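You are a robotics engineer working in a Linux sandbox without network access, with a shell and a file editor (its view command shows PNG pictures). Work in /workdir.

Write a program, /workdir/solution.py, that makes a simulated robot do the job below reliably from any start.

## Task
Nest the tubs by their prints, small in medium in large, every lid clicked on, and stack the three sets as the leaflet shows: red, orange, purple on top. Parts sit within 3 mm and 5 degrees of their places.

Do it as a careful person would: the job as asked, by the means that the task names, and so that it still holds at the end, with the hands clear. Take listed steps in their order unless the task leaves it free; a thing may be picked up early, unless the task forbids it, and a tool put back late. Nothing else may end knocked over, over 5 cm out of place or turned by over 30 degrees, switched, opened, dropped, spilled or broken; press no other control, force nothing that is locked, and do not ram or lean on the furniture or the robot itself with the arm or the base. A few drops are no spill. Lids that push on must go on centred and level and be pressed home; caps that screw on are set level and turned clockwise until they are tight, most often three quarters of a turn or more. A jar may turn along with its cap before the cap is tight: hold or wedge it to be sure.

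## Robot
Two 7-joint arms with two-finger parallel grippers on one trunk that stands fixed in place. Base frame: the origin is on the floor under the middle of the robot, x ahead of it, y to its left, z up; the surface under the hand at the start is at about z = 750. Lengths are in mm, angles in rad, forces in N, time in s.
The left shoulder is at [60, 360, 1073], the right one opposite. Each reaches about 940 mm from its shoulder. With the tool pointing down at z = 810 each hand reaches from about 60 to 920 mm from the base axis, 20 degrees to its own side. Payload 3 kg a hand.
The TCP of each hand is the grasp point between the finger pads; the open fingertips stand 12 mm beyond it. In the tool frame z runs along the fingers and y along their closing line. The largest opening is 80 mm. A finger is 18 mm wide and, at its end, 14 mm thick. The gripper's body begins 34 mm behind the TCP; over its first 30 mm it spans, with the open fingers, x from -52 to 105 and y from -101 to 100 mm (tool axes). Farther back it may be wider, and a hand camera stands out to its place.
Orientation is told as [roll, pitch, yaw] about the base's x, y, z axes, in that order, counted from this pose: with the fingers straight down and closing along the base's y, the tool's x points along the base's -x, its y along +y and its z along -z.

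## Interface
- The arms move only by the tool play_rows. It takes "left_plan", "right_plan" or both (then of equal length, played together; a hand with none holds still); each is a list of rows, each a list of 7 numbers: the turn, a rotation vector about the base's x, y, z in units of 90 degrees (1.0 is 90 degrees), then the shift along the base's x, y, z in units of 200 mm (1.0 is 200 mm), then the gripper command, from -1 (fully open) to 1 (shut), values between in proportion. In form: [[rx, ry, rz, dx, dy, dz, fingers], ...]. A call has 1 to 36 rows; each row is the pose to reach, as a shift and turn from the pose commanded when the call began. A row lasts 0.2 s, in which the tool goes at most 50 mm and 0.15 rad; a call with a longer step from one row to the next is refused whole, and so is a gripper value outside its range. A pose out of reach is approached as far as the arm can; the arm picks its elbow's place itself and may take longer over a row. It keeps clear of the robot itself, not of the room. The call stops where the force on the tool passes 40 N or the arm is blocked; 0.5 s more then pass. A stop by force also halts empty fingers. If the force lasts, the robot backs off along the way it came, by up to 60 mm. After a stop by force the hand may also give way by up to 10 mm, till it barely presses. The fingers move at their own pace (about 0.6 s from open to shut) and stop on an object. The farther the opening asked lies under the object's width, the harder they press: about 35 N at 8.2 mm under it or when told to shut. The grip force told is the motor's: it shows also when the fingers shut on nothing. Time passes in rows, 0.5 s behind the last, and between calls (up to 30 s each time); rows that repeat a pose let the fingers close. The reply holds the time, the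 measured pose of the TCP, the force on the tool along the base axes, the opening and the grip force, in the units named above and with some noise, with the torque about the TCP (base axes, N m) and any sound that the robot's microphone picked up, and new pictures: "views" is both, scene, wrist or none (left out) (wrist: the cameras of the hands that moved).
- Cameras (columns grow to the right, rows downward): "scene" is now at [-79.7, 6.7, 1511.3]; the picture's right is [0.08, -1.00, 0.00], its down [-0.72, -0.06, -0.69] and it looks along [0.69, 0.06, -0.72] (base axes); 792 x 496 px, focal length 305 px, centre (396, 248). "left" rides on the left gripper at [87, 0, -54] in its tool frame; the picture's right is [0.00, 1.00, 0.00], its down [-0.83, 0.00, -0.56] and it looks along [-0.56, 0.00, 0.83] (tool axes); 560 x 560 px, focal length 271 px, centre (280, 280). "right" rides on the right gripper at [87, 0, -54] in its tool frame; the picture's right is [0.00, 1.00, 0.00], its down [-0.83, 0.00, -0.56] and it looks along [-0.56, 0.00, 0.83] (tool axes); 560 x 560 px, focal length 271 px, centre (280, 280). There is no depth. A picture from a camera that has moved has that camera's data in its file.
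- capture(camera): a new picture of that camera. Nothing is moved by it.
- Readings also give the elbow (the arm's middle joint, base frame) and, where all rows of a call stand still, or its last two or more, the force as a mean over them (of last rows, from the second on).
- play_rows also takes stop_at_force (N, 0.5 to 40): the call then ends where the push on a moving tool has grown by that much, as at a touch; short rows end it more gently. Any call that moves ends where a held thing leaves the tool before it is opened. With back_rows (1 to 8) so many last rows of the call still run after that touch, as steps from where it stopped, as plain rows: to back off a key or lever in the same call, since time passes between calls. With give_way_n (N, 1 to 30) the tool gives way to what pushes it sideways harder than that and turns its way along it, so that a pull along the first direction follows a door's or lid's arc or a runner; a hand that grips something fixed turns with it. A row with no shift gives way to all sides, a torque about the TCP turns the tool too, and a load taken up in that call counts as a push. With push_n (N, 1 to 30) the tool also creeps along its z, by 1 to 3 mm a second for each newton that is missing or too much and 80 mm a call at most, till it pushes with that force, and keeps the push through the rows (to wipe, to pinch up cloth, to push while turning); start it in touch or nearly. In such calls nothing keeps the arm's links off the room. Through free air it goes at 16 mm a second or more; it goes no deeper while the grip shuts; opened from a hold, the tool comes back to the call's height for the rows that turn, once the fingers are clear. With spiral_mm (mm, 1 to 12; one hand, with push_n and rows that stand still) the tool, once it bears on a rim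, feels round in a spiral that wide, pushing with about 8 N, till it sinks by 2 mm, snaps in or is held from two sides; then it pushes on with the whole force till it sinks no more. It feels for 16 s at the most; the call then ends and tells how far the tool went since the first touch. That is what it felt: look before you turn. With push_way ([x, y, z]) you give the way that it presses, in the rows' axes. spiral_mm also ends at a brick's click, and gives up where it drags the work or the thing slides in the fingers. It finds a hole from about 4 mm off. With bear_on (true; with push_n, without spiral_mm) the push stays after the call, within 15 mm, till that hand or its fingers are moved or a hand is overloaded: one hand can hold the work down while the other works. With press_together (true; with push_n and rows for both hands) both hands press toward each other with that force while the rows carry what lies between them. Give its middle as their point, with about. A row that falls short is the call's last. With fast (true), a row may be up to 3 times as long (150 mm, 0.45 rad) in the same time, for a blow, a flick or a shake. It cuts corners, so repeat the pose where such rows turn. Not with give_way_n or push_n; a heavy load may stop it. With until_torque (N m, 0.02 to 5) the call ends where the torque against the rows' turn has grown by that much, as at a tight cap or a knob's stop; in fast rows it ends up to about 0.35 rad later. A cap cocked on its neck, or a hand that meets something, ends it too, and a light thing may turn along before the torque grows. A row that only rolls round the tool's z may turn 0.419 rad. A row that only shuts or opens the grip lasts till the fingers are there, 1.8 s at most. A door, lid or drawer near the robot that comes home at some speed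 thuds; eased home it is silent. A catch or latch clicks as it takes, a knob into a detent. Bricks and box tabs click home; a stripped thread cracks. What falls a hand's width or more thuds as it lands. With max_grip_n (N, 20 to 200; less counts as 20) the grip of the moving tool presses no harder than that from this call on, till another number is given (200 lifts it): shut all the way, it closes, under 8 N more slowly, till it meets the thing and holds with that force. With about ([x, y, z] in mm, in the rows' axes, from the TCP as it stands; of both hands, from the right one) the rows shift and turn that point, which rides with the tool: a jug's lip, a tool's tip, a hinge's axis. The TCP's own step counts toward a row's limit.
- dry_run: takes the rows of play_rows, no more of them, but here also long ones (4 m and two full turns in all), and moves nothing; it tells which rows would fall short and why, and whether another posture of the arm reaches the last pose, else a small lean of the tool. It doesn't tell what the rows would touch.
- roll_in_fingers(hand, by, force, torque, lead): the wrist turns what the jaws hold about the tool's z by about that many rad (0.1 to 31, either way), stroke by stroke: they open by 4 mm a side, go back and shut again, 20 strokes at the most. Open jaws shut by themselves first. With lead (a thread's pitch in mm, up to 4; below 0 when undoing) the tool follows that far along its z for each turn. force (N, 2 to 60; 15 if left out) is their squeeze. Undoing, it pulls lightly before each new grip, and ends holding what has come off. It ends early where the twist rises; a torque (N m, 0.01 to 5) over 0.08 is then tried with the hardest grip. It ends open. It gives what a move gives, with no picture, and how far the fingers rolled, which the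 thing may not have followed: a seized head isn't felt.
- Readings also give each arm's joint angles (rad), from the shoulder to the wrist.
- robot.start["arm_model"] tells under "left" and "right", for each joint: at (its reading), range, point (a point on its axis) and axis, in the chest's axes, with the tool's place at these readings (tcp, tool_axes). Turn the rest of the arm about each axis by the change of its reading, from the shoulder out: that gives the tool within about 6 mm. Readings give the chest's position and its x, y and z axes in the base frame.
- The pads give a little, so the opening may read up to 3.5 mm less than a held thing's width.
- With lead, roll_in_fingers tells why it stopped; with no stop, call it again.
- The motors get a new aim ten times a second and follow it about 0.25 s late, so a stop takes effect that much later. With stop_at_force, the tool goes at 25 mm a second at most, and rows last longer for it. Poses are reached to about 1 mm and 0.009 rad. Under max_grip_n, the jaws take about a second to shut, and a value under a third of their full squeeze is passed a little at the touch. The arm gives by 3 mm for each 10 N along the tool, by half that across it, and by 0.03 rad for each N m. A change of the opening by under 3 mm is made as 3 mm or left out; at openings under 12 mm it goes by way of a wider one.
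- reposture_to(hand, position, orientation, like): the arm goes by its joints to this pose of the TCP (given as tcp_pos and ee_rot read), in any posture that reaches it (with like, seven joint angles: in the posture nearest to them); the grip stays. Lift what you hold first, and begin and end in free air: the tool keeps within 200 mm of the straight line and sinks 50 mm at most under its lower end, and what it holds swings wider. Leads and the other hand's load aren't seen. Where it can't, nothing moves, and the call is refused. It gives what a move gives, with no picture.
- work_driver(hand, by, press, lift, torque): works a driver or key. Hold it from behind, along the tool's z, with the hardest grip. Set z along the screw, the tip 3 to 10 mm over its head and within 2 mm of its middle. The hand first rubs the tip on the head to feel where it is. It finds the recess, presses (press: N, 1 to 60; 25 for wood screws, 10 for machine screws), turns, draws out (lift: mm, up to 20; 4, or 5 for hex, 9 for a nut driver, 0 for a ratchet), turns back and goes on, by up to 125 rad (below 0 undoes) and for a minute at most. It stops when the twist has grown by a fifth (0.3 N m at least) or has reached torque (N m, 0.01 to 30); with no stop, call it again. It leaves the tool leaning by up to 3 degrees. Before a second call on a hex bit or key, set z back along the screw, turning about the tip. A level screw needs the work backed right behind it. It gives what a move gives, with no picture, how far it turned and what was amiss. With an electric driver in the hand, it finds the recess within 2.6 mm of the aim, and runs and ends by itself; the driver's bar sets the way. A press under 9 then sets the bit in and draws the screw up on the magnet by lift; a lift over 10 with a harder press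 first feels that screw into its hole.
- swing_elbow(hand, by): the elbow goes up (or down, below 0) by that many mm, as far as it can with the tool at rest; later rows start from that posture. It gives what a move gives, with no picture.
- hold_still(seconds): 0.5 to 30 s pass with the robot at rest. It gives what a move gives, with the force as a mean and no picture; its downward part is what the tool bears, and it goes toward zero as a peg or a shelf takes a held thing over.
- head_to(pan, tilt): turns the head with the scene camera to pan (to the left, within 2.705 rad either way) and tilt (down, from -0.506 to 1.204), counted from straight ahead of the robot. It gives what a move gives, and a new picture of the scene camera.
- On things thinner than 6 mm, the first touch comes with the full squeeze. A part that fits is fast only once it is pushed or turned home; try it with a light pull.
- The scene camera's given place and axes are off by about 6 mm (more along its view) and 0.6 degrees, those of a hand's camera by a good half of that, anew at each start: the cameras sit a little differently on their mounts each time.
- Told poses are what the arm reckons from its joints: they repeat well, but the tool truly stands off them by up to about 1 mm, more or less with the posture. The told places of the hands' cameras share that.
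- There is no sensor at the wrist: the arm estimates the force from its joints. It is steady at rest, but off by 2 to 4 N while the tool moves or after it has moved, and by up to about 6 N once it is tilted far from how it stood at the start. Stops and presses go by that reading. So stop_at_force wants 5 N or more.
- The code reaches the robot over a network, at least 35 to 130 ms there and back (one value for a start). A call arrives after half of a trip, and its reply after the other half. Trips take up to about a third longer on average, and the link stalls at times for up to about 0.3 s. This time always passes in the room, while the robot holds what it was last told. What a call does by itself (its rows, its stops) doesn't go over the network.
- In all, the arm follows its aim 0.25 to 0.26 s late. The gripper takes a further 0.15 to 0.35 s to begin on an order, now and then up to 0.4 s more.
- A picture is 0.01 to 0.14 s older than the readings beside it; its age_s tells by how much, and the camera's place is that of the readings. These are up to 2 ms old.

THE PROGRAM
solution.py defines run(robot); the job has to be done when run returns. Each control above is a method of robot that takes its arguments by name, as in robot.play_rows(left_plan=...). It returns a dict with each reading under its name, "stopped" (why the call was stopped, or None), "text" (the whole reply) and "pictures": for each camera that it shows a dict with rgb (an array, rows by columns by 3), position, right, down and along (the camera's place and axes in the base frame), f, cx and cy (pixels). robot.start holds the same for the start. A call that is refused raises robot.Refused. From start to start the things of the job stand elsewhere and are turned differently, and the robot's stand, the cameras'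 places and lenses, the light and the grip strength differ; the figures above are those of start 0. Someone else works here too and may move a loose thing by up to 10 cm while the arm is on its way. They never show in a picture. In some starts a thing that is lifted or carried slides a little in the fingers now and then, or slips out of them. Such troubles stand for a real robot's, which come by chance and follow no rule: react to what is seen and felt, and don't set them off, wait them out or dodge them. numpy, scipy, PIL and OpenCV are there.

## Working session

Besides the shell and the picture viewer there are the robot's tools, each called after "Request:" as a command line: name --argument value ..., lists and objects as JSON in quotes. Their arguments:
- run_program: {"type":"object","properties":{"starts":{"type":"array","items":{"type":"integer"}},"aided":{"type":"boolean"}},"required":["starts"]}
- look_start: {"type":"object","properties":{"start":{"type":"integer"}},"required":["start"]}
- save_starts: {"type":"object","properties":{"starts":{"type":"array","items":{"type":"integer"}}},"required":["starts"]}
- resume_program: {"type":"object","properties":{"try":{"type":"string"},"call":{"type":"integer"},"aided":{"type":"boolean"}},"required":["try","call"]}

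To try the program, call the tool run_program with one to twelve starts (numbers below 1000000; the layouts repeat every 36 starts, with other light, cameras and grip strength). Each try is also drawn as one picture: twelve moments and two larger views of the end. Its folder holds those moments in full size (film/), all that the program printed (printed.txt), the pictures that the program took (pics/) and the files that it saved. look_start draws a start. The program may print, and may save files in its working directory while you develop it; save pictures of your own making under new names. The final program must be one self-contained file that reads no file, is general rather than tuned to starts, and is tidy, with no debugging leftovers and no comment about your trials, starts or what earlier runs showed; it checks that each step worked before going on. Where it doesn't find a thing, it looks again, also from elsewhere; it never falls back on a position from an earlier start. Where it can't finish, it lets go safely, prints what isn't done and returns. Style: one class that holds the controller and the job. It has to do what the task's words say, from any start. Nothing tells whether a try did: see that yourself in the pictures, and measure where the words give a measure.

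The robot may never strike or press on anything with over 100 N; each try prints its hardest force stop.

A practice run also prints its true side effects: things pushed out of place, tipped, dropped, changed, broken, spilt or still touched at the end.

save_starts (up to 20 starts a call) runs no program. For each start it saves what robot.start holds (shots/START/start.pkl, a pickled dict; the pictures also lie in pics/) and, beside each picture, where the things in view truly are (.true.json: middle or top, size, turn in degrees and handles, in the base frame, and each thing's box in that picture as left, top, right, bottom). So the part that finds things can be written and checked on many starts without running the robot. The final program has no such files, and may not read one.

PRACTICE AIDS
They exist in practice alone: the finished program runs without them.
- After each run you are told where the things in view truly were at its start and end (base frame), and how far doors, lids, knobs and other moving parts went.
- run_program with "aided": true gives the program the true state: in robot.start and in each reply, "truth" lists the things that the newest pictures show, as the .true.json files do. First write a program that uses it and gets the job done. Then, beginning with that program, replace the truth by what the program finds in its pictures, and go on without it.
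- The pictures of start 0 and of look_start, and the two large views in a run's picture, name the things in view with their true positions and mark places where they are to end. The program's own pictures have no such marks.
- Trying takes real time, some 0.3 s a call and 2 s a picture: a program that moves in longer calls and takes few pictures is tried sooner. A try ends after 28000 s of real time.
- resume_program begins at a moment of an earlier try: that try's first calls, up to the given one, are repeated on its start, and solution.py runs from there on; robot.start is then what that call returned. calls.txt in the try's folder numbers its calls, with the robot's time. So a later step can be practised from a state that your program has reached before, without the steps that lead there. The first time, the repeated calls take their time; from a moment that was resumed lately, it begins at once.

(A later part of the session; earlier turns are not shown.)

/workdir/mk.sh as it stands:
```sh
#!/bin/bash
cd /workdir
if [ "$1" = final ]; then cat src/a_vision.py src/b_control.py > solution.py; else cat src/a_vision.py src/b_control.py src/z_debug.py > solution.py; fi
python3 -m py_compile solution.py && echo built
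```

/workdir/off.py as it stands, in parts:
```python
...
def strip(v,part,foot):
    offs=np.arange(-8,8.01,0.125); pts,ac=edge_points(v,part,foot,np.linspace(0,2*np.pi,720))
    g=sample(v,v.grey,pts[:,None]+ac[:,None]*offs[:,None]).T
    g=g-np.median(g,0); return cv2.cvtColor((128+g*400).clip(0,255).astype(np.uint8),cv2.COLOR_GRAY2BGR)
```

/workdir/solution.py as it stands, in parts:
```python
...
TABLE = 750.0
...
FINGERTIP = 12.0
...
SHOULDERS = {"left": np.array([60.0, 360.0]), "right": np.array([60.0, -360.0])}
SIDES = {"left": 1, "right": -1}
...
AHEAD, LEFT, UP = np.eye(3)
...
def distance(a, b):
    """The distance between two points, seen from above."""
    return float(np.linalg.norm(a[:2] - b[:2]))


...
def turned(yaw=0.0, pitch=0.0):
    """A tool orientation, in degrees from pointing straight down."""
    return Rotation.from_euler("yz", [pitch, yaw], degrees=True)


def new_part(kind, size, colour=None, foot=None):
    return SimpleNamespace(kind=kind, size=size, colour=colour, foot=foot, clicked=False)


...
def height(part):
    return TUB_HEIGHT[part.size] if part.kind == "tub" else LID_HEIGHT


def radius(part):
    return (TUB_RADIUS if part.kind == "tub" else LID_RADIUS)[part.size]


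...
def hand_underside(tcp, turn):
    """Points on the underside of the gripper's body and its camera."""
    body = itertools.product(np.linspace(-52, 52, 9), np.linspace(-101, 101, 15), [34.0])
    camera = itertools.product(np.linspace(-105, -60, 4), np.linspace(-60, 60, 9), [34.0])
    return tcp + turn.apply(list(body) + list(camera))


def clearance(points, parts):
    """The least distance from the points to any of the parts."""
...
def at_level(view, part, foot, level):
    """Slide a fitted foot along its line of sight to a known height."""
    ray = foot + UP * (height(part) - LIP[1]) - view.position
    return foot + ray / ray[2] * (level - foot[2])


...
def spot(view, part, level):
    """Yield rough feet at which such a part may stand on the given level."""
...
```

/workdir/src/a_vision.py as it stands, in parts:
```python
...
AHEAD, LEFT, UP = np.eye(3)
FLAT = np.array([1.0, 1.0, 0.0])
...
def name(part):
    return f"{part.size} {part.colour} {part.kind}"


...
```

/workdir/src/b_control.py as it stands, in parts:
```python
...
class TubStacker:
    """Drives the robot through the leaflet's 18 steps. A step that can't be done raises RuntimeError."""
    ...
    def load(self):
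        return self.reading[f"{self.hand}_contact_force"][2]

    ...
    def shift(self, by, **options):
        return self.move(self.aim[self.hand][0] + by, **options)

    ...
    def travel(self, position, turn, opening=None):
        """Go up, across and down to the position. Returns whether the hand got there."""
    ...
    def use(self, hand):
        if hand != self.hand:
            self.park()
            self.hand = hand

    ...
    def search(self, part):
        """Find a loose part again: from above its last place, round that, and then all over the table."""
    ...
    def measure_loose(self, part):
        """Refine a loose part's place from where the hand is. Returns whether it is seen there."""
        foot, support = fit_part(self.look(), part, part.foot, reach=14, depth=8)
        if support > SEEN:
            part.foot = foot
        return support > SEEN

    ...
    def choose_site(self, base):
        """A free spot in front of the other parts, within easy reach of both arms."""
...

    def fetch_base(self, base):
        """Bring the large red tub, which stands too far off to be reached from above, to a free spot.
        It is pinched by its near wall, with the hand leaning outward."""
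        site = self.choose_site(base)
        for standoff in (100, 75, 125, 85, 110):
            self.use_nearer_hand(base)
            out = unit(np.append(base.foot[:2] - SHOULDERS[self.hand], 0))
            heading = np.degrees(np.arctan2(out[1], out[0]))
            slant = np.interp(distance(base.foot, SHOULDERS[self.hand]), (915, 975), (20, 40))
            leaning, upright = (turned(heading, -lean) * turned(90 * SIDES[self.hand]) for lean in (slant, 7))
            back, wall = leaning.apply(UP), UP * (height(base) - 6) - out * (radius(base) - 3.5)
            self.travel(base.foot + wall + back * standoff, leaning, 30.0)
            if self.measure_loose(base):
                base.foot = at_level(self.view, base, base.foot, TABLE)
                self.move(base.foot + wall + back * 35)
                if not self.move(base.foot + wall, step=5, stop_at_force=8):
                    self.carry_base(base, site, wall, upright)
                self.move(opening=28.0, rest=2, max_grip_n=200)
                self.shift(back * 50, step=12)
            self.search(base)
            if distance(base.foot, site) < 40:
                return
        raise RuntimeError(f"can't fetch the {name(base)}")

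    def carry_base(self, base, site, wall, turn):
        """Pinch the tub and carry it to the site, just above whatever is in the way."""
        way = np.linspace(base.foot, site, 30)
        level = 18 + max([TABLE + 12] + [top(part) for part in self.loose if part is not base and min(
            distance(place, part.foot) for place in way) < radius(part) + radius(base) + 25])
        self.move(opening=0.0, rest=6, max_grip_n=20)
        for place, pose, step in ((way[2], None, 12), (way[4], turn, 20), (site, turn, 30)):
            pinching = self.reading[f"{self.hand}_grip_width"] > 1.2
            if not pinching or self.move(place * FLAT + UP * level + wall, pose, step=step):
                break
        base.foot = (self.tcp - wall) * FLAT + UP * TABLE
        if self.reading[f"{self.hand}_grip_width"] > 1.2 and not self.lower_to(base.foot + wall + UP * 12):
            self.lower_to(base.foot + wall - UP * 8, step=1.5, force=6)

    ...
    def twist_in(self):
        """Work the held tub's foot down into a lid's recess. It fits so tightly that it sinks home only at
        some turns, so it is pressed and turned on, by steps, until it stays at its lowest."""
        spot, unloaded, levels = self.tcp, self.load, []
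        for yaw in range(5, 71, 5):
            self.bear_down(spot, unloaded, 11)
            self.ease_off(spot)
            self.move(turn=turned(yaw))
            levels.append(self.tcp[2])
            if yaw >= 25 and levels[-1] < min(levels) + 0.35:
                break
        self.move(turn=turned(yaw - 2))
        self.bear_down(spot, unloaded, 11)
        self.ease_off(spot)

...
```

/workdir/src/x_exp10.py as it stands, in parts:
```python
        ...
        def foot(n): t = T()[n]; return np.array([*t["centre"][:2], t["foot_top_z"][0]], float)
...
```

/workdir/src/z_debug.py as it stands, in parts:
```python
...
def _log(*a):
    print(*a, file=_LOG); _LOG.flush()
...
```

```bash
cd /workdir && python3 bias4.py runs/043* | cut -c1-200 | sed -E 's/meas \[0\. 0\.\] \[0\. 0\.\] true then \[0\. 0\.\] \[0\. 0\.\] //' && cat > perch2.py <<'E'
import re,sys
for d in sys.argv[1:]:
    last={}; tw=None; yaw=0
    for l in open(d+'/log.txt'):
        m=re.match(r'  #\d+ t=\S+ \w \[(.*?)\] \[(.*?)\] F\[(.*?)\] w(\S+)',l)
        if m:
            if tw is not None and pend: tw.append('%.1f/%d'%(pend%10,(last[a][5]-last[b][5])%18))
            z=float(m[1].split(',')[2]); y=float(m[2].split(',')[2]); pend=z if abs(y-yaw)>0.02 else None; yaw=y
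        if 'TRUTH' in l:
            for m in re.findall(r'(\w{3})\((-?\d+),(-?\d+),(-?\d+)\|(\d+) t(\d+) y(-?\d+)',l): last[m[0]]=tuple(map(int,m[1:]))
        if l.startswith('twist_in'):
            a,b=('pLt','oLl') if 'pLt' in last else ('oLt','rLl'); tw=['from %d:'%((last[a][5]-last[b][5])%18)]; pend=None
        if 'twist_in =>' in l:
            print(d[5:],a,*tw,'=> %d z%d'%((last[a][5]-last[b][5])%18,last[a][2])); tw=None
E
python3 perch2.py runs/043*
```

```text
('o', 'Ll', 'B', '-') 12 end [0.08 0.17] [0.49 0.37] max 1.0 n>2.5: 0 tries 0.00
('o', 'Lt', 'B', '-') 12 end [0.08 0.17] [0.49 0.37] max 1.0 n>2.5: 0 tries 0.00
('o', 'Mt', 'B', '-') 12 end [0.08 0.33] [0.76 0.62] max 1.4 n>2.5: 0 tries 0.00
('o', 'Mt', 'Lt', 'left') 12 meas [-0.01  0.17] [0.42 0.45] true then [ 0.   -0.08] [0.71 0.49] end [0.   0.17] [0.71 0.55] max 1.4 n>2.5: 0 tries 1.08
('o', 'St', 'B', '-') 12 end [0.67 0.67] [0.85 0.85] max 2.2 n>2.5: 0 tries 0.00
('o', 'St', 'Mt', 'left') 12 meas [0.12 0.34] [0.3  0.44] true then [0.   0.25] [0.41 0.72] end [0.58 0.33] [0.64 0.75] max 2.0 n>2.5: 0 tries 1.25
('p', 'Ll', 'B', '-') 12 end [0.17 0.17] [0.55 0.37] max 1.0 n>2.5: 0 tries 0.00
('p', 'Lt', 'B', '-') 12 end [0.08 0.17] [0.49 0.37] max 1.0 n>2.5: 0 tries 0.00
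('p', 'Mt', 'B', '-') 12 end [0.17 0.42] [0.69 1.04] max 2.2 n>2.5: 0 tries 0.00
('p', 'Mt', 'Lt', 'right') 12 meas [-0.02  0.2 ] [0.44 0.46] true then [0.   0.17] [0.71 0.69] end [0.08 0.25] [0.49 0.92] max 2.0 n>2.5: 0 tries 1.08
('p', 'St', 'B', '-') 12 end [0.92 0.25] [0.76 0.83] max 2.8 n>2.5: 1 tries 0.00
('p', 'St', 'Mt', 'right') 12 meas [ 0.2 -0.2] [0.35 0.43] true then [ 0.17 -0.17] [0.37 0.55] end [ 0.75 -0.17] [0.6  0.69] max 2.0 n>2.5: 0 tries 1.75
('r', 'Ll', 'B', '-') 12 end [ 0.   -0.08] [0.   0.28] max 1.0 n>2.5: 0 tries 0.00
('r', 'Lt', 'B', '-') 12 end [0. 0.] [0. 0.] max 0.0 n>2.5: 0 tries 0.00
('r', 'Mt', 'B', '-') 12 end [0.25 0.42] [0.83 0.76] max 2.0 n>2.5: 0 tries 0.00
('r', 'Mt', 'Lt', 'right') 12 meas [-0.09  0.36] [0.51 0.52] true then [0.   0.17] [0.58 0.55] end [0.25 0.42] [0.83 0.76] max 2.0 n>2.5: 0 tries 1.17
('r', 'St', 'B', '-') 12 end [0.58 0.33] [0.95 1.11] max 2.2 n>2.5: 0 tries 0.00
('r', 'St', 'Mt', 'left') 9 meas [-0.01 -0.21] [0.39 0.32] true then [-0.11 -0.33] [0.74 0.67] end [ 0.22 -0.11] [0.63 0.57] max 1.4 n>2.5: 0 tries 1.00
('r', 'St', 'Mt', 'right') 3 meas [ 0.36 -0.17] [0.31 0.48] true then [ 0.67 -0.33] [0.47 0.47] end [0.67 0.  ] [0.47 0.  ] max 1.0 n>2.5: 0 tries 1.33
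043_start111 oLt from 6: 9.3/8 9.4/13 9.6/1 8.6/1 8.6/2 8.6/1 => 1 z850
043_start111 pLt from 16: 4.9/0 5.0/0 4.9/1 5.0/1 5.1/2 5.0/1 => 1 z917
043_start116 oLt from 15: 9.0/2 8.6/1 9.1/2 9.3/3 9.2/3 9.3/4 9.5/4 9.5/6 9.0/6 9.5/7 9.1/7 9.2/10 9.2/14 8.9/0 8.9/16 => 16 z850
043_start116 pLt from 2: 6.2/3 6.5/4 6.4/4 6.3/4 6.4/4 6.3/2 => 2 z917
043_start117 oLt from 4: 8.7/3 9.2/4 8.9/4 8.7/2 8.8/3 8.6/2 => 1 z850
043_start117 pLt from 2: 5.4/2 5.3/3 5.2/2 5.4/2 5.1/2 4.9/0 => 0 z916
043_start122 oLt from 0: 9.2/0 8.7/1 8.5/1 8.5/1 7.8/1 8.1/1 => 0 z850
043_start122 pLt from 0: 5.5/4 4.9/2 4.6/1 4.7/2 4.9/1 4.8/1 => 1 z917
043_start123 oLt from 1: 9.5/1 9.0/1 8.8/2 9.2/2 9.0/2 8.9/1 => 1 z850
043_start123 pLt from 17: 5.4/3 4.9/2 5.8/6 6.5/11 6.6/17 5.0/0 5.0/0 => 0 z917
043_start124 oLt from 16: 9.1/0 8.9/0 8.9/1 8.8/1 8.9/2 8.9/0 => 0 z850
043_start124 pLt from 3: 7.7/4 5.4/2 5.4/3 5.2/3 5.4/3 5.2/1 => 1 z917
043_start125 oLt from 0: 0.1/1 8.9/1 8.6/2 8.7/2 8.9/3 8.8/1 => 1 z850
043_start125 pLt from 7: 6.8/11 6.0/16 4.7/0 5.0/2 5.1/2 5.0/2 4.9/1 => 1 z917
043_start127 oLt from 2: 9.2/6 9.0/8 9.4/13 9.1/0 8.5/0 8.5/0 => 1 z850
043_start127 pLt from 0: 5.5/0 5.7/3 5.5/3 5.3/3 5.4/2 5.2/1 => 1 z916
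043_start128 oLt from 0: 0.1/3 8.4/2 8.5/2 8.5/2 9.4/5 9.4/7 9.2/9 9.3/12 9.3/17 8.6/0 8.6/0 => 0 z850
043_start128 pLt from 0: 4.6/0 4.7/0 4.6/0 4.5/1 4.6/1 4.6/1 => 0 z916
043_start131 oLt from 17: 9.1/0 8.0/1 8.0/1 8.3/2 8.4/2 8.8/3 9.2/7 9.1/11 9.2/16 8.7/3 8.7/3 9.0/4 9.2/5 8.4/2 8.2/0 => 1 z850
043_start131 pLt from 0: 6.2/4 5.4/4 5.2/3 5.1/2 5.6/3 5.5/3 5.8/4 5.8/4 5.7/4 5.7/4 5.8/4 5.8/4 6.2/4 5.4/3 5.2/1 => 1 z916
043_start132 oLt from 13: 0.6/17 8.5/17 8.7/0 8.4/0 8.3/0 8.4/1 => 1 z850
043_start132 pLt from 0: 6.2/1 5.7/1 5.6/1 6.3/4 7.1/8 6.4/13 5.8/1 5.7/17 => 0 z916
043_start147 oLt from 5: 9.6/10 0.3/15 9.8/3 9.7/7 9.5/12 9.5/11 => 11 z851
043_start147 pLt from 16: 5.2/0 5.1/0 5.3/0 5.3/1 5.4/1 5.3/0 => 0 z917
```

```bash
cd /workdir && cat > drift4.py <<'E'
import re,sys,os,collections,numpy as np
np.set_printoptions(precision=2,suppress=True)
R=collections.OrderedDict()
for d in sys.argv[1:]:
    H=collections.OrderedDict(); step=''; part=''
    for l in open(d+'/log.txt'):
        if l.startswith('add'): part=l.strip()[4:].split(); step='pre'; pressed=False
        elif re.match(r'^(press_on|leave|set_down|centre)',l):
            step=l.split()[0]; pressed|=step=='press_on'
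            if step=='set_down' and pressed: step='centre'
        if 'TRUTH' in l and part and part[2]=='lid':
            P={m[0]:np.array(list(map(int,m[1:4]))) for m in re.findall(r'(\w{3})\((-?\d+),(-?\d+),(-?\d+)\|',l)}
            c=part[1][0]
            if all(c+k in P for k in ('St','Mt','Lt')):
                H[c,part[0],step]=np.r_[(P[c+'St']-P[c+'Mt'])[:2],(P[c+'Mt']-P[c+'Lt'])[:2],(P[c+'St']-P[c+'Lt'])[:2]]
    if not any(k[:2]==('p','large') for k in H): continue
    for k,v in H.items(): R.setdefault(k[1:],[]).append(v)
for k,v in R.items():
    v=np.array(v); print('%-25s'%(k,),len(v),'rms',np.sqrt(np.maximum((v**2).mean(0)-1/6,0)),'mean',v.mean(0))
E
echo "S-M  M-L  S-L"; python3 drift4.py runs/043*; echo; python3 drift4.py runs/028* runs/032* runs/035* runs/037*
```

```text
S-M  M-L  S-L
('small', 'pre')          24 rms [0.76 0.61 0.65 0.76 0.91 1.21] mean [ 0.17 -0.38  0.25 -0.5   0.42 -0.88]
('small', 'set_down')     35 rms [0.76 0.85 0.61 0.72 1.03 1.48] mean [ 0.34 -0.31  0.2  -0.23  0.54 -0.54]
('small', 'press_on')     36 rms [0.93 0.76 0.6  0.76 1.13 1.39] mean [-0.19 -0.03  0.31 -0.31  0.11 -0.33]
('small', 'centre')       36 rms [0.5  0.41 0.87 0.94 1.13 1.13] mean [ 0.19 -0.06  0.64 -0.22  0.83 -0.28]
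('small', 'leave')        36 rms [0.37 0.55 0.83 0.91 1.   1.01] mean [ 0.08 -0.08  0.58 -0.28  0.67 -0.36]
('medium', 'pre')         24 rms [0.46 0.61 0.79 0.89 0.91 1.  ] mean [ 0.04 -0.04  0.54 -0.71  0.58 -0.75]
('medium', 'set_down')    35 rms [0.38 0.59 0.74 1.06 0.93 1.14] mean [ 0.09 -0.06  0.43 -0.2   0.51 -0.26]
('medium', 'press_on')    36 rms [0.58 0.44 0.83 1.03 0.9  1.04] mean [ 0.39 -0.08 -0.25  0.    0.14 -0.08]
('medium', 'centre')      36 rms [0.67 0.65 0.5  0.44 0.8  0.53] mean [ 0.44 -0.14  0.03  0.08  0.47 -0.06]
('medium', 'leave')       35 rms [0.7  0.72 0.51 0.45 0.8  0.61] mean [ 0.43 -0.11 -0.03  0.09  0.4  -0.03]
('large', 'pre')          36 rms [0.69 0.71 0.53 0.44 0.8  0.6 ] mean [ 0.42 -0.11  0.    0.08  0.42 -0.03]
('large', 'set_down')     36 rms [0.65 0.71 0.6  0.55 0.78 0.8 ] mean [ 0.42 -0.17 -0.03  0.19  0.39  0.03]
('large', 'press_on')     36 rms [0.55 0.67 0.53 0.76 0.96 0.8 ] mean [ 0.42 -0.17  0.22  0.19  0.64  0.03]
('large', 'leave')        30 rms [0.63 0.66 0.41 0.71 0.93 0.91] mean [ 0.43 -0.33  0.2   0.2   0.63 -0.13]

('small', 'pre')          69 rms [0.6  0.5  0.56 0.61 0.96 0.94] mean [ 0.12  0.07  0.3  -0.04  0.42  0.03]
('small', 'set_down')     99 rms [0.73 0.72 0.63 0.62 1.18 1.12] mean [ 0.25  0.06  0.36 -0.05  0.62  0.01]
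('small', 'press_on')     102 rms [1.   0.99 0.74 0.62 1.32 1.3 ] mean [-0.19  0.12  0.48  0.    0.29  0.12]
('small', 'centre')       102 rms [0.62 0.37 0.75 0.74 1.13 0.85] mean [ 0.27 -0.11  0.53 -0.09  0.8  -0.2 ]
('small', 'leave')        102 rms [0.53 0.5  0.75 0.73 1.02 0.75] mean [ 0.06 -0.02  0.53 -0.08  0.59 -0.1 ]
('medium', 'pre')         69 rms [0.53 0.47 0.66 0.78 0.99 0.81] mean [ 0.1   0.19  0.46 -0.35  0.57 -0.16]
('medium', 'set_down')    99 rms [0.52 0.57 0.95 0.83 1.2  0.9 ] mean [ 0.09  0.07  0.6  -0.09  0.69 -0.02]
('medium', 'press_on')    102 rms [0.71 0.5  1.01 0.86 0.98 0.94] mean [ 0.15 -0.03  0.1   0.03  0.25  0.  ]
('medium', 'centre')      102 rms [0.64 0.57 0.5  0.4  0.77 0.74] mean [ 0.11 -0.06  0.18  0.03  0.28 -0.03]
('medium', 'leave')       102 rms [0.67 0.57 0.54 0.5  0.86 0.86] mean [ 0.13 -0.08  0.07  0.03  0.2  -0.05]
('large', 'pre')          102 rms [0.67 0.57 0.54 0.5  0.86 0.86] mean [ 0.13 -0.08  0.07  0.03  0.2  -0.05]
('large', 'set_down')     102 rms [0.67 0.56 0.5  0.5  0.83 0.89] mean [ 0.13 -0.01  0.04 -0.03  0.17 -0.04]
('large', 'press_on')     102 rms [0.62 0.71 0.6  0.66 0.85 0.98] mean [ 0.1  -0.06  0.12 -0.05  0.22 -0.11]
('large', 'leave')        77 rms [0.57 0.71 0.59 0.74 0.92 1.15] mean [ 0.05 -0.08  0.13 -0.06  0.18 -0.14]
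('large', 'centre')       2 rms [0.58 0.   0.58 0.58 0.   0.58] mean [ 0.5  0.  -0.5 -0.5  0.  -0.5]
```

```bash
cd /workdir && sed -i 's/range(5, 71, 5)/range(4, 69, 4)/; s/if yaw >= 25 and/if yaw >= 24 and/' src/b_control.py && cat > src/x_drop.py <<'E'

_done = set()
_vs, _mv, _add = TubStacker.view_stack, TubStacker.move, TubStacker.add
def _let_slip(j):
    o = j.opening[j.hand]; _log("TEST DROP")
    _mv(j, opening=o - 10 if o else 28.0, rest=3); _mv(j, opening=o, rest=5)
def view_stack(j, *a):
    n = name(j.held) if j.held else None
    if n in ("small red tub", "small red lid") and n not in _done:
        _done.add(n); j.shift(UP * 25); _let_slip(j)
    if n == "medium red lid" and n not in _done:
        _done.add(n); j.shift(UP * 120); j.shift((a[0] - j.tcp) * FLAT * 0.3); _let_slip(j)
    return _vs(j, *a)
def move(j, *a, **k):
    r = _mv(j, *a, **k)
    if j.opening[j.hand] == 0 and k.get("step") == 20 and "base" not in _done:
        _done.add("base"); _let_slip(j)
    return r
def add(j, part):
    if part.colour != "red": raise RuntimeError("test over")
    return _add(j, part)
TubStacker.view_stack, TubStacker.move, TubStacker.add = view_stack, move, add
E
cat src/a_vision.py src/b_control.py src/z_debug.py src/x_drop.py > solution.py && python3 -m py_compile solution.py; grep -n -A16 'def twist_in' solution.py
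```

```text
849:    def twist_in(self):
850-        """Work the held tub's foot down into a lid's recess. It fits so tightly that it sinks home only at
851-        some turns, so it is pressed and turned on, by steps, until it stays at its lowest."""
852-        spot, unloaded, levels = self.tcp, self.load, []
853-        for yaw in range(4, 69, 4):
854-            self.bear_down(spot, unloaded, 11)
855-            self.ease_off(spot)
856-            self.move(turn=turned(yaw))
857-            levels.append(self.tcp[2])
858-            if yaw >= 24 and levels[-1] < min(levels) + 0.35:
859-                break
860-        self.move(turn=turned(yaw - 2))
861-        self.bear_down(spot, unloaded, 11)
862-        self.ease_off(spot)
863-
864-    def centre(self, part):
865-        """Lift the held part a little and set it down again until it lands in the middle of its seat."""
```

Request:
run_program --starts '[133,134,135]' --aided true

```text
start 133: the program ran to its end; ended at 551 s after 408 calls; force stops 0; side effects: none; picture: runs/044_start133/film.png
truly, at the start (base frame, mm): large printed tub middle [852.0, 20.0, 784.0], turned -19.0 degrees; medium printed tub middle [687.0, 186.0, 778.0], turned -91.0 degrees; small printed tub middle [583.0, 321.0, 772.0], turned 44.0 degrees; large orange print tub middle [716.0, 611.0, 789.0], turned -90.0 degrees; medium orange print tub middle [631.0, 469.0, 783.0], turned -90.0 degrees; small orange print tub middle [485.0, 629.0, 777.0], turned -90.0 degrees; large grape print tub middle [710.0, -297.0, 789.0], turned -90.0 degrees; medium grape print tub middle [624.0, -155.0, 783.0], turned -90.0 degrees; small grape print tub middle [479.0, -315.0, 777.0], turned -90.0 degrees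; large lid middle [718.0, 325.0, 755.0], turned -90.0 degrees; medium lid middle [621.0, -16.0, 755.0], turned -91.0 degrees; small lid middle [541.0, 192.0, 755.0], turned -122.0 degrees; large orange lid middle [506.0, 483.0, 760.0], turned -90.0 degrees; medium orange lid middle [592.0, 619.0, 760.0], turned -90.0 degrees; small orange lid middle [734.0, 467.0, 760.0], turned -90.0 degrees; large purple lid middle [499.0, -169.0, 760.0], turned -90.0 degrees
truly, at the end (base frame, mm): large printed tub middle [381.0, 29.0, 784.0], turned -22.0 degrees; medium printed tub middle [381.0, 29.0, 781.0], turned -91.0 degrees; large orange print tub middle [716.0, 611.0, 789.0], turned -90.0 degrees; medium orange print tub middle [631.0, 469.0, 783.0], turned -90.0 degrees; small orange print tub middle [485.0, 629.0, 777.0], turned -90.0 degrees; large grape print tub middle [710.0, -297.0, 789.0], turned -90.0 degrees; medium grape print tub middle [624.0, -155.0, 783.0], turned -90.0 degrees; small grape print tub middle [479.0, -315.0, 777.0], turned -90.0 degrees; large lid middle [381.0, 29.0, 816.0], turned -108.0 degrees; large orange lid middle [506.0, 483.0, 760.0], turned -90.0 degrees; medium orange lid middle [592.0, 619.0, 760.0], turned -90.0 degrees; small orange lid middle [734.0, 467.0, 760.0], turned -90.0 degrees; large purple lid middle [499.0, -169.0, 760.0], turned -90.0 degrees; medium purple lid middle [586.0, -305.0, 760.0], turned -90.0 degrees; small purple lid middle [727.0, -153.0, 760.0], turned -90.0 degrees; porridge oats box middle [532.0, -490.0, 857.0], turned -63.0 degrees
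The medium red tub is in place, 1.0 mm from its seat.
The small red tub is in place, 0.0 mm from its seat.
The small red lid is in place, 0.2 mm from its seat.
The medium red lid is in place, 0.5 mm from its seat.
The large red lid is in place, 0.0 mm from its seat.
Stopped: test over. Not in place: large orange tub, medium orange tub, small orange tub, small orange lid, medium orange lid, large orange lid, large purple tub, medium purple tub, small purple tub, small purple lid, medium purple lid, large purple lid
calls 408 time 550.9 cpu 27

start 134: the program ran to its end; ended at 139 s after 87 calls; force stops 0; side effects: none; picture: runs/044_start134/film.png
truly, at the start (base frame, mm): large printed tub middle [840.0, -16.0, 784.0], turned -123.0 degrees; medium printed tub middle [677.0, 84.0, 778.0], turned -90.0 degrees; small printed tub middle [536.0, 234.0, 772.0], turned -31.0 degrees; large orange print tub middle [716.0, 511.0, 789.0], turned -90.0 degrees; medium orange print tub middle [631.0, 369.0, 783.0], turned -90.0 degrees; small orange print tub middle [485.0, 529.0, 777.0], turned -90.0 degrees; large grape print tub middle [714.0, -392.0, 789.0], turned -90.0 degrees; medium grape print tub middle [629.0, -250.0, 783.0], turned -90.0 degrees; small grape print tub middle [483.0, -410.0, 777.0], turned -90.0 degrees; large lid middle [678.0, 229.0, 755.0], turned -90.0 degrees; medium lid middle [612.0, -119.0, 755.0], turned -90.0 degrees; small lid middle [541.0, 12.0, 755.0], turned -95.0 degrees; large orange lid middle [506.0, 383.0, 760.0], turned -90.0 degrees; medium orange lid middle [592.0, 519.0, 760.0], turned -90.0 degrees; small orange lid middle [734.0, 367.0, 760.0], turned -90.0 degrees; large purple lid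 middle [504.0, -264.0, 760.0], turned -90.0 degrees
truly, at the end (base frame, mm): large printed tub middle [750.0, 5.0, 784.0], turned -125.0 degrees; medium printed tub middle [677.0, 89.0, 778.0], turned -90.0 degrees; small printed tub middle [536.0, 234.0, 772.0], turned -31.0 degrees; large orange print tub middle [716.0, 511.0, 789.0], turned -90.0 degrees; medium orange print tub middle [631.0, 369.0, 783.0], turned -90.0 degrees; small orange print tub middle [485.0, 529.0, 777.0], turned -90.0 degrees; large grape print tub middle [714.0, -392.0, 789.0], turned -90.0 degrees; medium grape print tub middle [629.0, -250.0, 783.0], turned -90.0 degrees; small grape print tub middle [483.0, -410.0, 777.0], turned -90.0 degrees; large lid middle [678.0, 229.0, 755.0], turned -90.0 degrees; medium lid middle [612.0, -119.0, 755.0], turned -90.0 degrees; small lid middle [541.0, 12.0, 755.0], turned -95.0 degrees; large orange lid middle [506.0, 383.0, 760.0], turned -90.0 degrees; medium orange lid middle [592.0, 519.0, 760.0], turned -90.0 degrees; small orange lid middle [734.0, 367.0, 760.0], turned -90.0 degrees; large purple lid middle [504.0, -264.0, 760.0], turned -90.0 degrees
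Stopped: can't fetch the large red tub. Not in place: large red tub, medium red tub, small red tub, small red lid, medium red lid, large red lid, large orange tub, medium orange tub, small orange tub, small orange lid, medium orange lid, large orange lid, large purple tub, medium purple tub, small purple tub, small purple lid, medium purple lid, large purple lid
calls 87 time 139.3 cpu 16

start 135: the program ran to its end; ended at 485 s after 376 calls; force stops 0; side effects: none; picture: runs/044_start135/film.png
truly, at the start (base frame, mm): large printed tub middle [821.0, 107.0, 784.0], turned -107.0 degrees; medium printed tub middle [670.0, 238.0, 778.0], turned -90.0 degrees; small printed tub middle [537.0, 360.0, 772.0], turned 3.0 degrees; large orange print tub middle [716.0, 661.0, 789.0], turned -90.0 degrees; medium orange print tub middle [631.0, 519.0, 783.0], turned -90.0 degrees; small orange print tub middle [485.0, 679.0, 777.0], turned -90.0 degrees; large grape print tub middle [671.0, -245.0, 789.0], turned -90.0 degrees; medium grape print tub middle [586.0, -103.0, 783.0], turned -90.0 degrees; small grape print tub middle [440.0, -264.0, 777.0], turned -90.0 degrees; large lid middle [686.0, 366.0, 755.0], turned -91.0 degrees; medium lid middle [606.0, 34.0, 755.0], turned -90.0 degrees; small lid middle [569.0, 148.0, 755.0], turned -86.0 degrees; large orange lid middle [506.0, 533.0, 760.0], turned -90.0 degrees; medium orange lid middle [592.0, 669.0, 760.0], turned -90.0 degrees; small orange lid middle [734.0, 517.0, 760.0], turned -90.0 degrees; large purple lid middle [461.0, -118.0, 760.0], turned -90.0 degrees
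truly, at the end (base frame, mm): large printed tub middle [359.0, 100.0, 784.0], turned -104.0 degrees; medium printed tub middle [359.0, 100.0, 781.0], turned -90.0 degrees; large orange print tub middle [716.0, 661.0, 789.0], turned -90.0 degrees; medium orange print tub middle [631.0, 519.0, 783.0], turned -90.0 degrees; small orange print tub middle [485.0, 679.0, 777.0], turned -90.0 degrees; large grape print tub middle [671.0, -245.0, 789.0], turned -90.0 degrees; medium grape print tub middle [586.0, -103.0, 783.0], turned -90.0 degrees; small grape print tub middle [440.0, -264.0, 777.0], turned -90.0 degrees; large lid middle [359.0, 100.0, 816.0], turned -163.0 degrees; large orange lid middle [506.0, 533.0, 760.0], turned -90.0 degrees; medium orange lid middle [592.0, 669.0, 760.0], turned -90.0 degrees; small orange lid middle [734.0, 517.0, 760.0], turned -90.0 degrees; large purple lid middle [461.0, -118.0, 760.0], turned -90.0 degrees; medium purple lid middle [547.0, -253.0, 760.0], turned -90.0 degrees; small purple lid middle [689.0, -101.0, 760.0], turned -90.0 degrees; porridge oats box middle [532.0, -440.0, 857.0], turned -63.0 degrees
The medium red tub is in place, 0.9 mm from its seat.
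The small red tub is in place, 0.7 mm from its seat.
The small red lid is in place, 0.9 mm from its seat.
The medium red lid is in place, 0.3 mm from its seat.
The large red lid is in place, 0.0 mm from its seat.
Stopped: test over. Not in place: large orange tub, medium orange tub, small orange tub, small orange lid, medium orange lid, large orange lid, large purple tub, medium purple tub, small purple tub, small purple lid, medium purple lid, large purple lid
calls 376 time 485.4 cpu 25
```

```bash
cd /workdir && sed -n '/^fetch_base/,$p' runs/044_start134/log.txt | grep -v TRUTH | sed -E 's/ q\[[^]]*\]//' | cut -c1-170 | head -48
```

```text
fetch_base large red tub
choose_site large red tub
  choose_site => [384.02 -90.   750.  ]
  #27 t=41 l [490.1, 570.4, 1060.2] [0.0, 0.0, 0.0] F[0.1, -0.1, -0.5] w80.0 0.1  
  #28 t=43 l [399.8, 450.7, 1059.7] [0.002, -0.002, 0.0] F[-0.6, 0.2, 0.5] w80.0 0.1  
  #29 t=46 r [759.6, -52.8, 1059.5] [0.344, -0.002, -1.161] F[-1.1, 0.2, -0.6] w30.1 0.0  
  #30 t=47 r [760.0, -50.9, 909.1] [0.351, -0.004, -1.157] F[0.2, -1.4, -0.7] w30.1 0.1  
  #31 capture pic11
     fit large red tub from [839.73 -15.7  752.5 ] -> [843.13 -18.45 749.74] 1.0 ('TRUE', [840.0, -16.0], [750.0, 818.0], 0)
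  #32 t=48 r [782.8, -44.1, 845.4] [0.347, -0.004, -1.157] F[-2.1, -0.9, -1.8] w30.1 0.0  
  #33 t=51 r [793.3, -40.7, 811.4] [0.347, -0.004, -1.157] F[0.0, 1.4, 1.0] w30.1 0.1  
carry_base large red tub   
  #34 t=54 r [793.4, -40.4, 811.3] [0.347, -0.004, -1.157] F[-0.1, 0.9, 0.1] w3.7 19.4  
  #35 t=56 r [761.6, -45.2, 888.3] [0.347, -0.004, -1.157] F[0.4, 1.6, -0.6] w3.7 19.0  
  #36 t=57 r [730.0, -50.5, 888.1] [0.119, 0.003, -1.15] F[0.6, 1.3, 0.2] w3.7 19.2  
TEST DROP
  #37 t=59 r [730.0, -50.4, 888.4] [0.12, 0.002, -1.15] F[0.4, 0.1, -0.1] w27.6 0.1  
  #38 t=62 r [730.0, -50.4, 888.3] [0.12, 0.004, -1.15] F[0.4, 0.1, -0.1] w0.0 23.5  
  carry_base => None
  #39 t=63 r [730.0, -50.4, 888.3] [0.12, 0.002, -1.15] F[0.4, 0.2, 0.0] w28.1 0.0  
  #40 t=65 r [715.4, -57.3, 935.1] [0.12, 0.004, -1.15] F[-0.4, 0.5, -1.7] w28.1 0.1  
search large red tub
  #41 t=66 r [714.9, -56.6, 1030.2] [0.119, 0.003, -1.15] F[-0.7, 0.9, -0.7] w28.1 0.1  
  #42 t=69 r [734.0, -53.5, 1029.5] [0.002, 0.004, 0.004] F[-1.9, -1.3, -0.2] w79.8 0.0  
  #43 capture pic12
  search => None
  #44 t=71 r [734.3, -54.3, 1059.6] [0.002, 0.002, 0.002] F[-1.0, 1.3, 0.0] w79.8 0.1  
  #45 t=74 r [401.2, -450.1, 1059.7] [0.0, 0.002, 0.004] F[-1.4, -0.4, -0.9] w79.8 0.2  
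  #46 t=77 l [680.6, 41.5, 1059.7] [-0.347, 0.0, 1.103] F[1.7, 0.2, 0.0] w30.1 0.1  
  #47 t=79 l [681.3, 41.8, 884.1] [-0.349, 0.0, 1.094] F[-0.6, -0.1, 0.6] w30.1 0.1  
  #48 capture pic13
     fit large red tub from [751.72   5.19 752.5 ] -> [745.9   4.9 755. ] 0.9 ('TRUE', [750.0, 5.0], [750.0, 818.0], 0)
  #49 t=80 l [692.9, 36.3, 844.7] [-0.349, 0.0, 1.093] F[0.2, -1.6, 0.0] w30.1 0.0  
  #50 t=82 l [700.4, 32.5, 827.4] [-0.349, 0.0, 1.094] F[-0.9, -2.0, 2.1] w29.9 0.1  stopped in row 7 (left hand): the force on the tool changed by as much
  #51 t=83 l [699.5, 33.5, 826.7] [-0.349, 0.0, 1.094] F[-0.7, -2.3, 2.5] w26.9 0.0  
  #52 t=85 l [683.5, 41.1, 872.2] [-0.349, 0.0, 1.094] F[0.4, -1.1, -1.9] w26.9 0.0  
search large red tub
  #53 t=86 l [683.9, 41.0, 1028.7] [-0.349, 0.0, 1.094] F[0.9, -2.7, -0.2] w26.9 0.0  
  #54 t=89 l [719.1, 27.7, 1028.3] [-0.002, 0.002, 0.001] F[0.3, -0.7, -0.6] w80.0 0.0  
  #55 capture pic14
  search => None
  #56 t=92 l [660.2, 53.1, 1028.2] [-0.352, 0.005, 1.105] F[-0.3, -1.2, -0.6] w29.4 0.1  
  #57 t=94 l [660.7, 52.5, 930.6] [-0.353, 0.002, 1.101] F[-0.6, -1.2, -0.2] w29.4 0.1  
  #58 capture pic15
     fit large red tub from [748.02   7.97 752.5 ] -> [745.18   4.87 754.76] 0.93 ('TRUE', [750.0, 5.0], [750.0, 818.0], 0)
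  #59 t=95 l [689.7, 36.7, 842.8] [-0.349, 0.0, 1.101] F[0.0, -1.1, -1.2] w29.4 0.1  
  #60 t=97 l [696.6, 31.8, 826.6] [-0.349, 0.002, 1.101] F[-0.2, -2.0, 2.6] w29.2 0.0  stopped in row 7 (left hand): the force on the tool changed by as much
  #61 t=98 l [695.8, 32.4, 826.4] [-0.351, 0.002, 1.101] F[0.8, -1.1, 3.6] w29.2 0.1  
```

View /workdir/runs/044_start134/film.png

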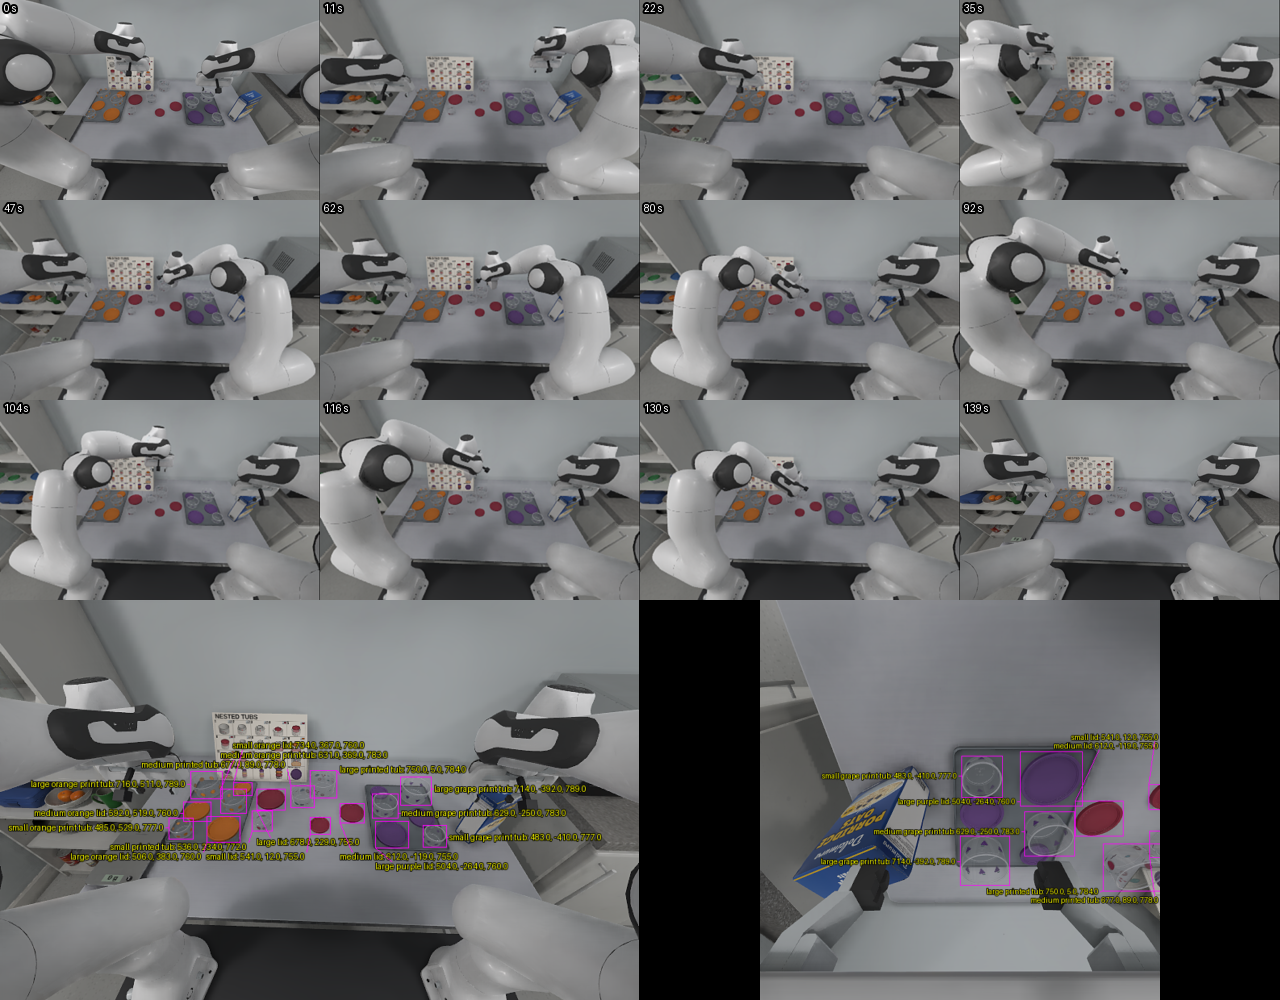

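```bash
cd /workdir && python3 - <<'E'
s=open('src/b_control.py').read()
a=s.index('    def fetch_base(self, base):'); b=s.index('    def carry_base(self')
s=s[:a]+'''    def pinches(self, base):
        """The ways to pinch the tub's wall, the best first: near a shoulder and clear of the other parts."""
        others, ways = [part for part in self.loose if part is not base], []
        tips = list(itertools.product((-15, 0, 15), (-35, -20, 20, 35), [-FINGERTIP]))
        for hand, swing in itertools.product(SIDES, (0, -35, 35)):
            x, y = base.foot[:2] - SHOULDERS[hand]
            reach, heading = np.hypot(x, y), np.degrees(np.arctan2(y, x)) + swing
            slant = np.interp(reach, (915, 975), (20, 40))
            leaning, upright = (turned(heading, -lean) * turned(90 * SIDES[hand]) for lean in (slant, 7))
            wall = UP * (height(base) - 6) - turned(heading).apply(AHEAD) * (radius(base) - 3.5)
            points = base.foot + np.vstack([hand_underside(wall, leaning), wall + leaning.apply(tips)])
            cost = reach + 2 * abs(swing) + 200 * (clearance(points, others) < 0)
            ways.append((cost, hand, wall, leaning, upright))
        return [way[1:] for way in sorted(ways, key=lambda way: way[0])]

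    def fetch_base(self, base):
        """Bring the large red tub, which stands too far off to be reached from above, to a free spot.
        It is pinched by its near wall, with the hand leaning outward."""
        site, blocked = self.choose_site(base), 0
        for standoff in (100, 75, 125, 85, 110):
            hand, wall, leaning, upright = self.pinches(base)[blocked]
            back = leaning.apply(UP)
            self.use(hand)
            self.travel(base.foot + wall + back * standoff, leaning, 30.0)
            if self.measure_loose(base):
                base.foot = at_level(self.view, base, base.foot, TABLE)
                self.move(base.foot + wall + back * 35)
                if self.move(base.foot + wall, step=5, stop_at_force=8):
                    blocked += 1
                else:
                    self.carry_base(base, site, wall, upright)
                self.move(opening=28.0, rest=2, max_grip_n=200)
                self.shift(back * 50, step=12)
            self.search(base)
            if distance(base.foot, site) < 40:
                return
        raise RuntimeError(f"can't fetch the {name(base)}")

'''+s[b:]
open('src/b_control.py','w').write(s)
E
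./mk.sh final; python3 - <<'E'
import pickle,numpy as np,glob,json,os
import solution as S
T=pickle.load(open('allt.pkl','rb')); print(type(T),len(T)); 
k=next(iter(T)) if isinstance(T,dict) else 0
print(k,str(T[k])[:400])
E
```

```text
built
<class 'dict'> 36
0 {'large printed tub': {'name': 'large printed tub', 'centre': [855.0, -15.0, 784.0], 'size': [115.0, 115.0, 68.0], 'yaw': 15.0, 'tilt': 0, 'foot_top_z': [750.0, 818.0], 'box': [323, 351, 392, 420]}, 'medium printed tub': {'name': 'medium printed tub', 'centre': [696.0, 132.0, 778.0], 'size': [96.0, 96.0, 56.0], 'yaw': -94.0, 'tilt': 0, 'foot_top_z': [750.0, 806.0], 'box': [430, 282, 518, 352]}, 's
```

```bash
cd /workdir && cat > tpinch.py <<'E'
import pickle,numpy as np
import solution as S
from types import SimpleNamespace as N
T=pickle.load(open('allt.pkl','rb'))
def tn(p):
    if p.kind == "lid": return f"{p.size} lid" if p.colour == "red" else f"{p.size} {p.colour} lid"
    return f"{p.size} " + {"red": "printed", "orange": "orange print", "purple": "grape print"}[p.colour] + " tub"
out=[]
for k,t in list(T.items())+[('drop',T[26])]:
    parts=[S.new_part(a,b,c) for c in S.COLOURS for a in ('tub','lid') for b in S.SIZES]
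    parts=[p for p in parts if tn(p) in t]
    for p in parts: p.foot=np.array(t[tn(p)]['centre'][:2]+[752.5])
    b=parts[0]
    if k=='drop': b.foot[:2]=750,5
    h,wall,*_=S.TubStacker.pinches(N(loose=parts),b)[0]
    near=min(S.SIDES,key=lambda h:S.distance(S.SHOULDERS[h],b.foot))
    d=b.foot[:2]-S.SHOULDERS[h]
    sw=np.degrees(np.arctan2(-wall[1],-wall[0])-np.arctan2(d[1],d[0]))
    out.append('%s:%s%s%d/%d'%(k,h[0],'' if h==near else '*',round(sw),np.hypot(*d)))
print(*out)
E
python3 tpinch.py
```

```text
0:r0/866 1:r0/857 2:l0/860 3:r0/817 4:r0/856 5:l0/869 6:r0/828 7:r0/793 8:r0/873 9:l0/855 10:l0/880 11:r0/813 12:r0/861 13:l0/878 14:r0/864 15:r0/858 16:r0/750 17:l0/772 18:r0/863 19:r0/697 20:r0/836 21:r0/821 22:r0/827 23:r0/898 24:l0/893 25:l0/861 26:r0/852 27:l0/801 28:r0/858 29:r0/796 30:r0/889 31:r0/797 32:r0/804 33:r0/755 34:r0/840 35:r0/789 drop:r*0/780
```

```bash
cd /workdir && sed -i 's/("small red tub", "small red lid")/("medium red tub", "large orange tub", "small orange lid", "small purple tub", "large purple lid")/; /test over/d' src/x_drop.py && cat src/a_vision.py src/b_control.py src/z_debug.py src/x_drop.py > solution.py && python3 -m py_compile solution.py
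```

```text
(no output)
```

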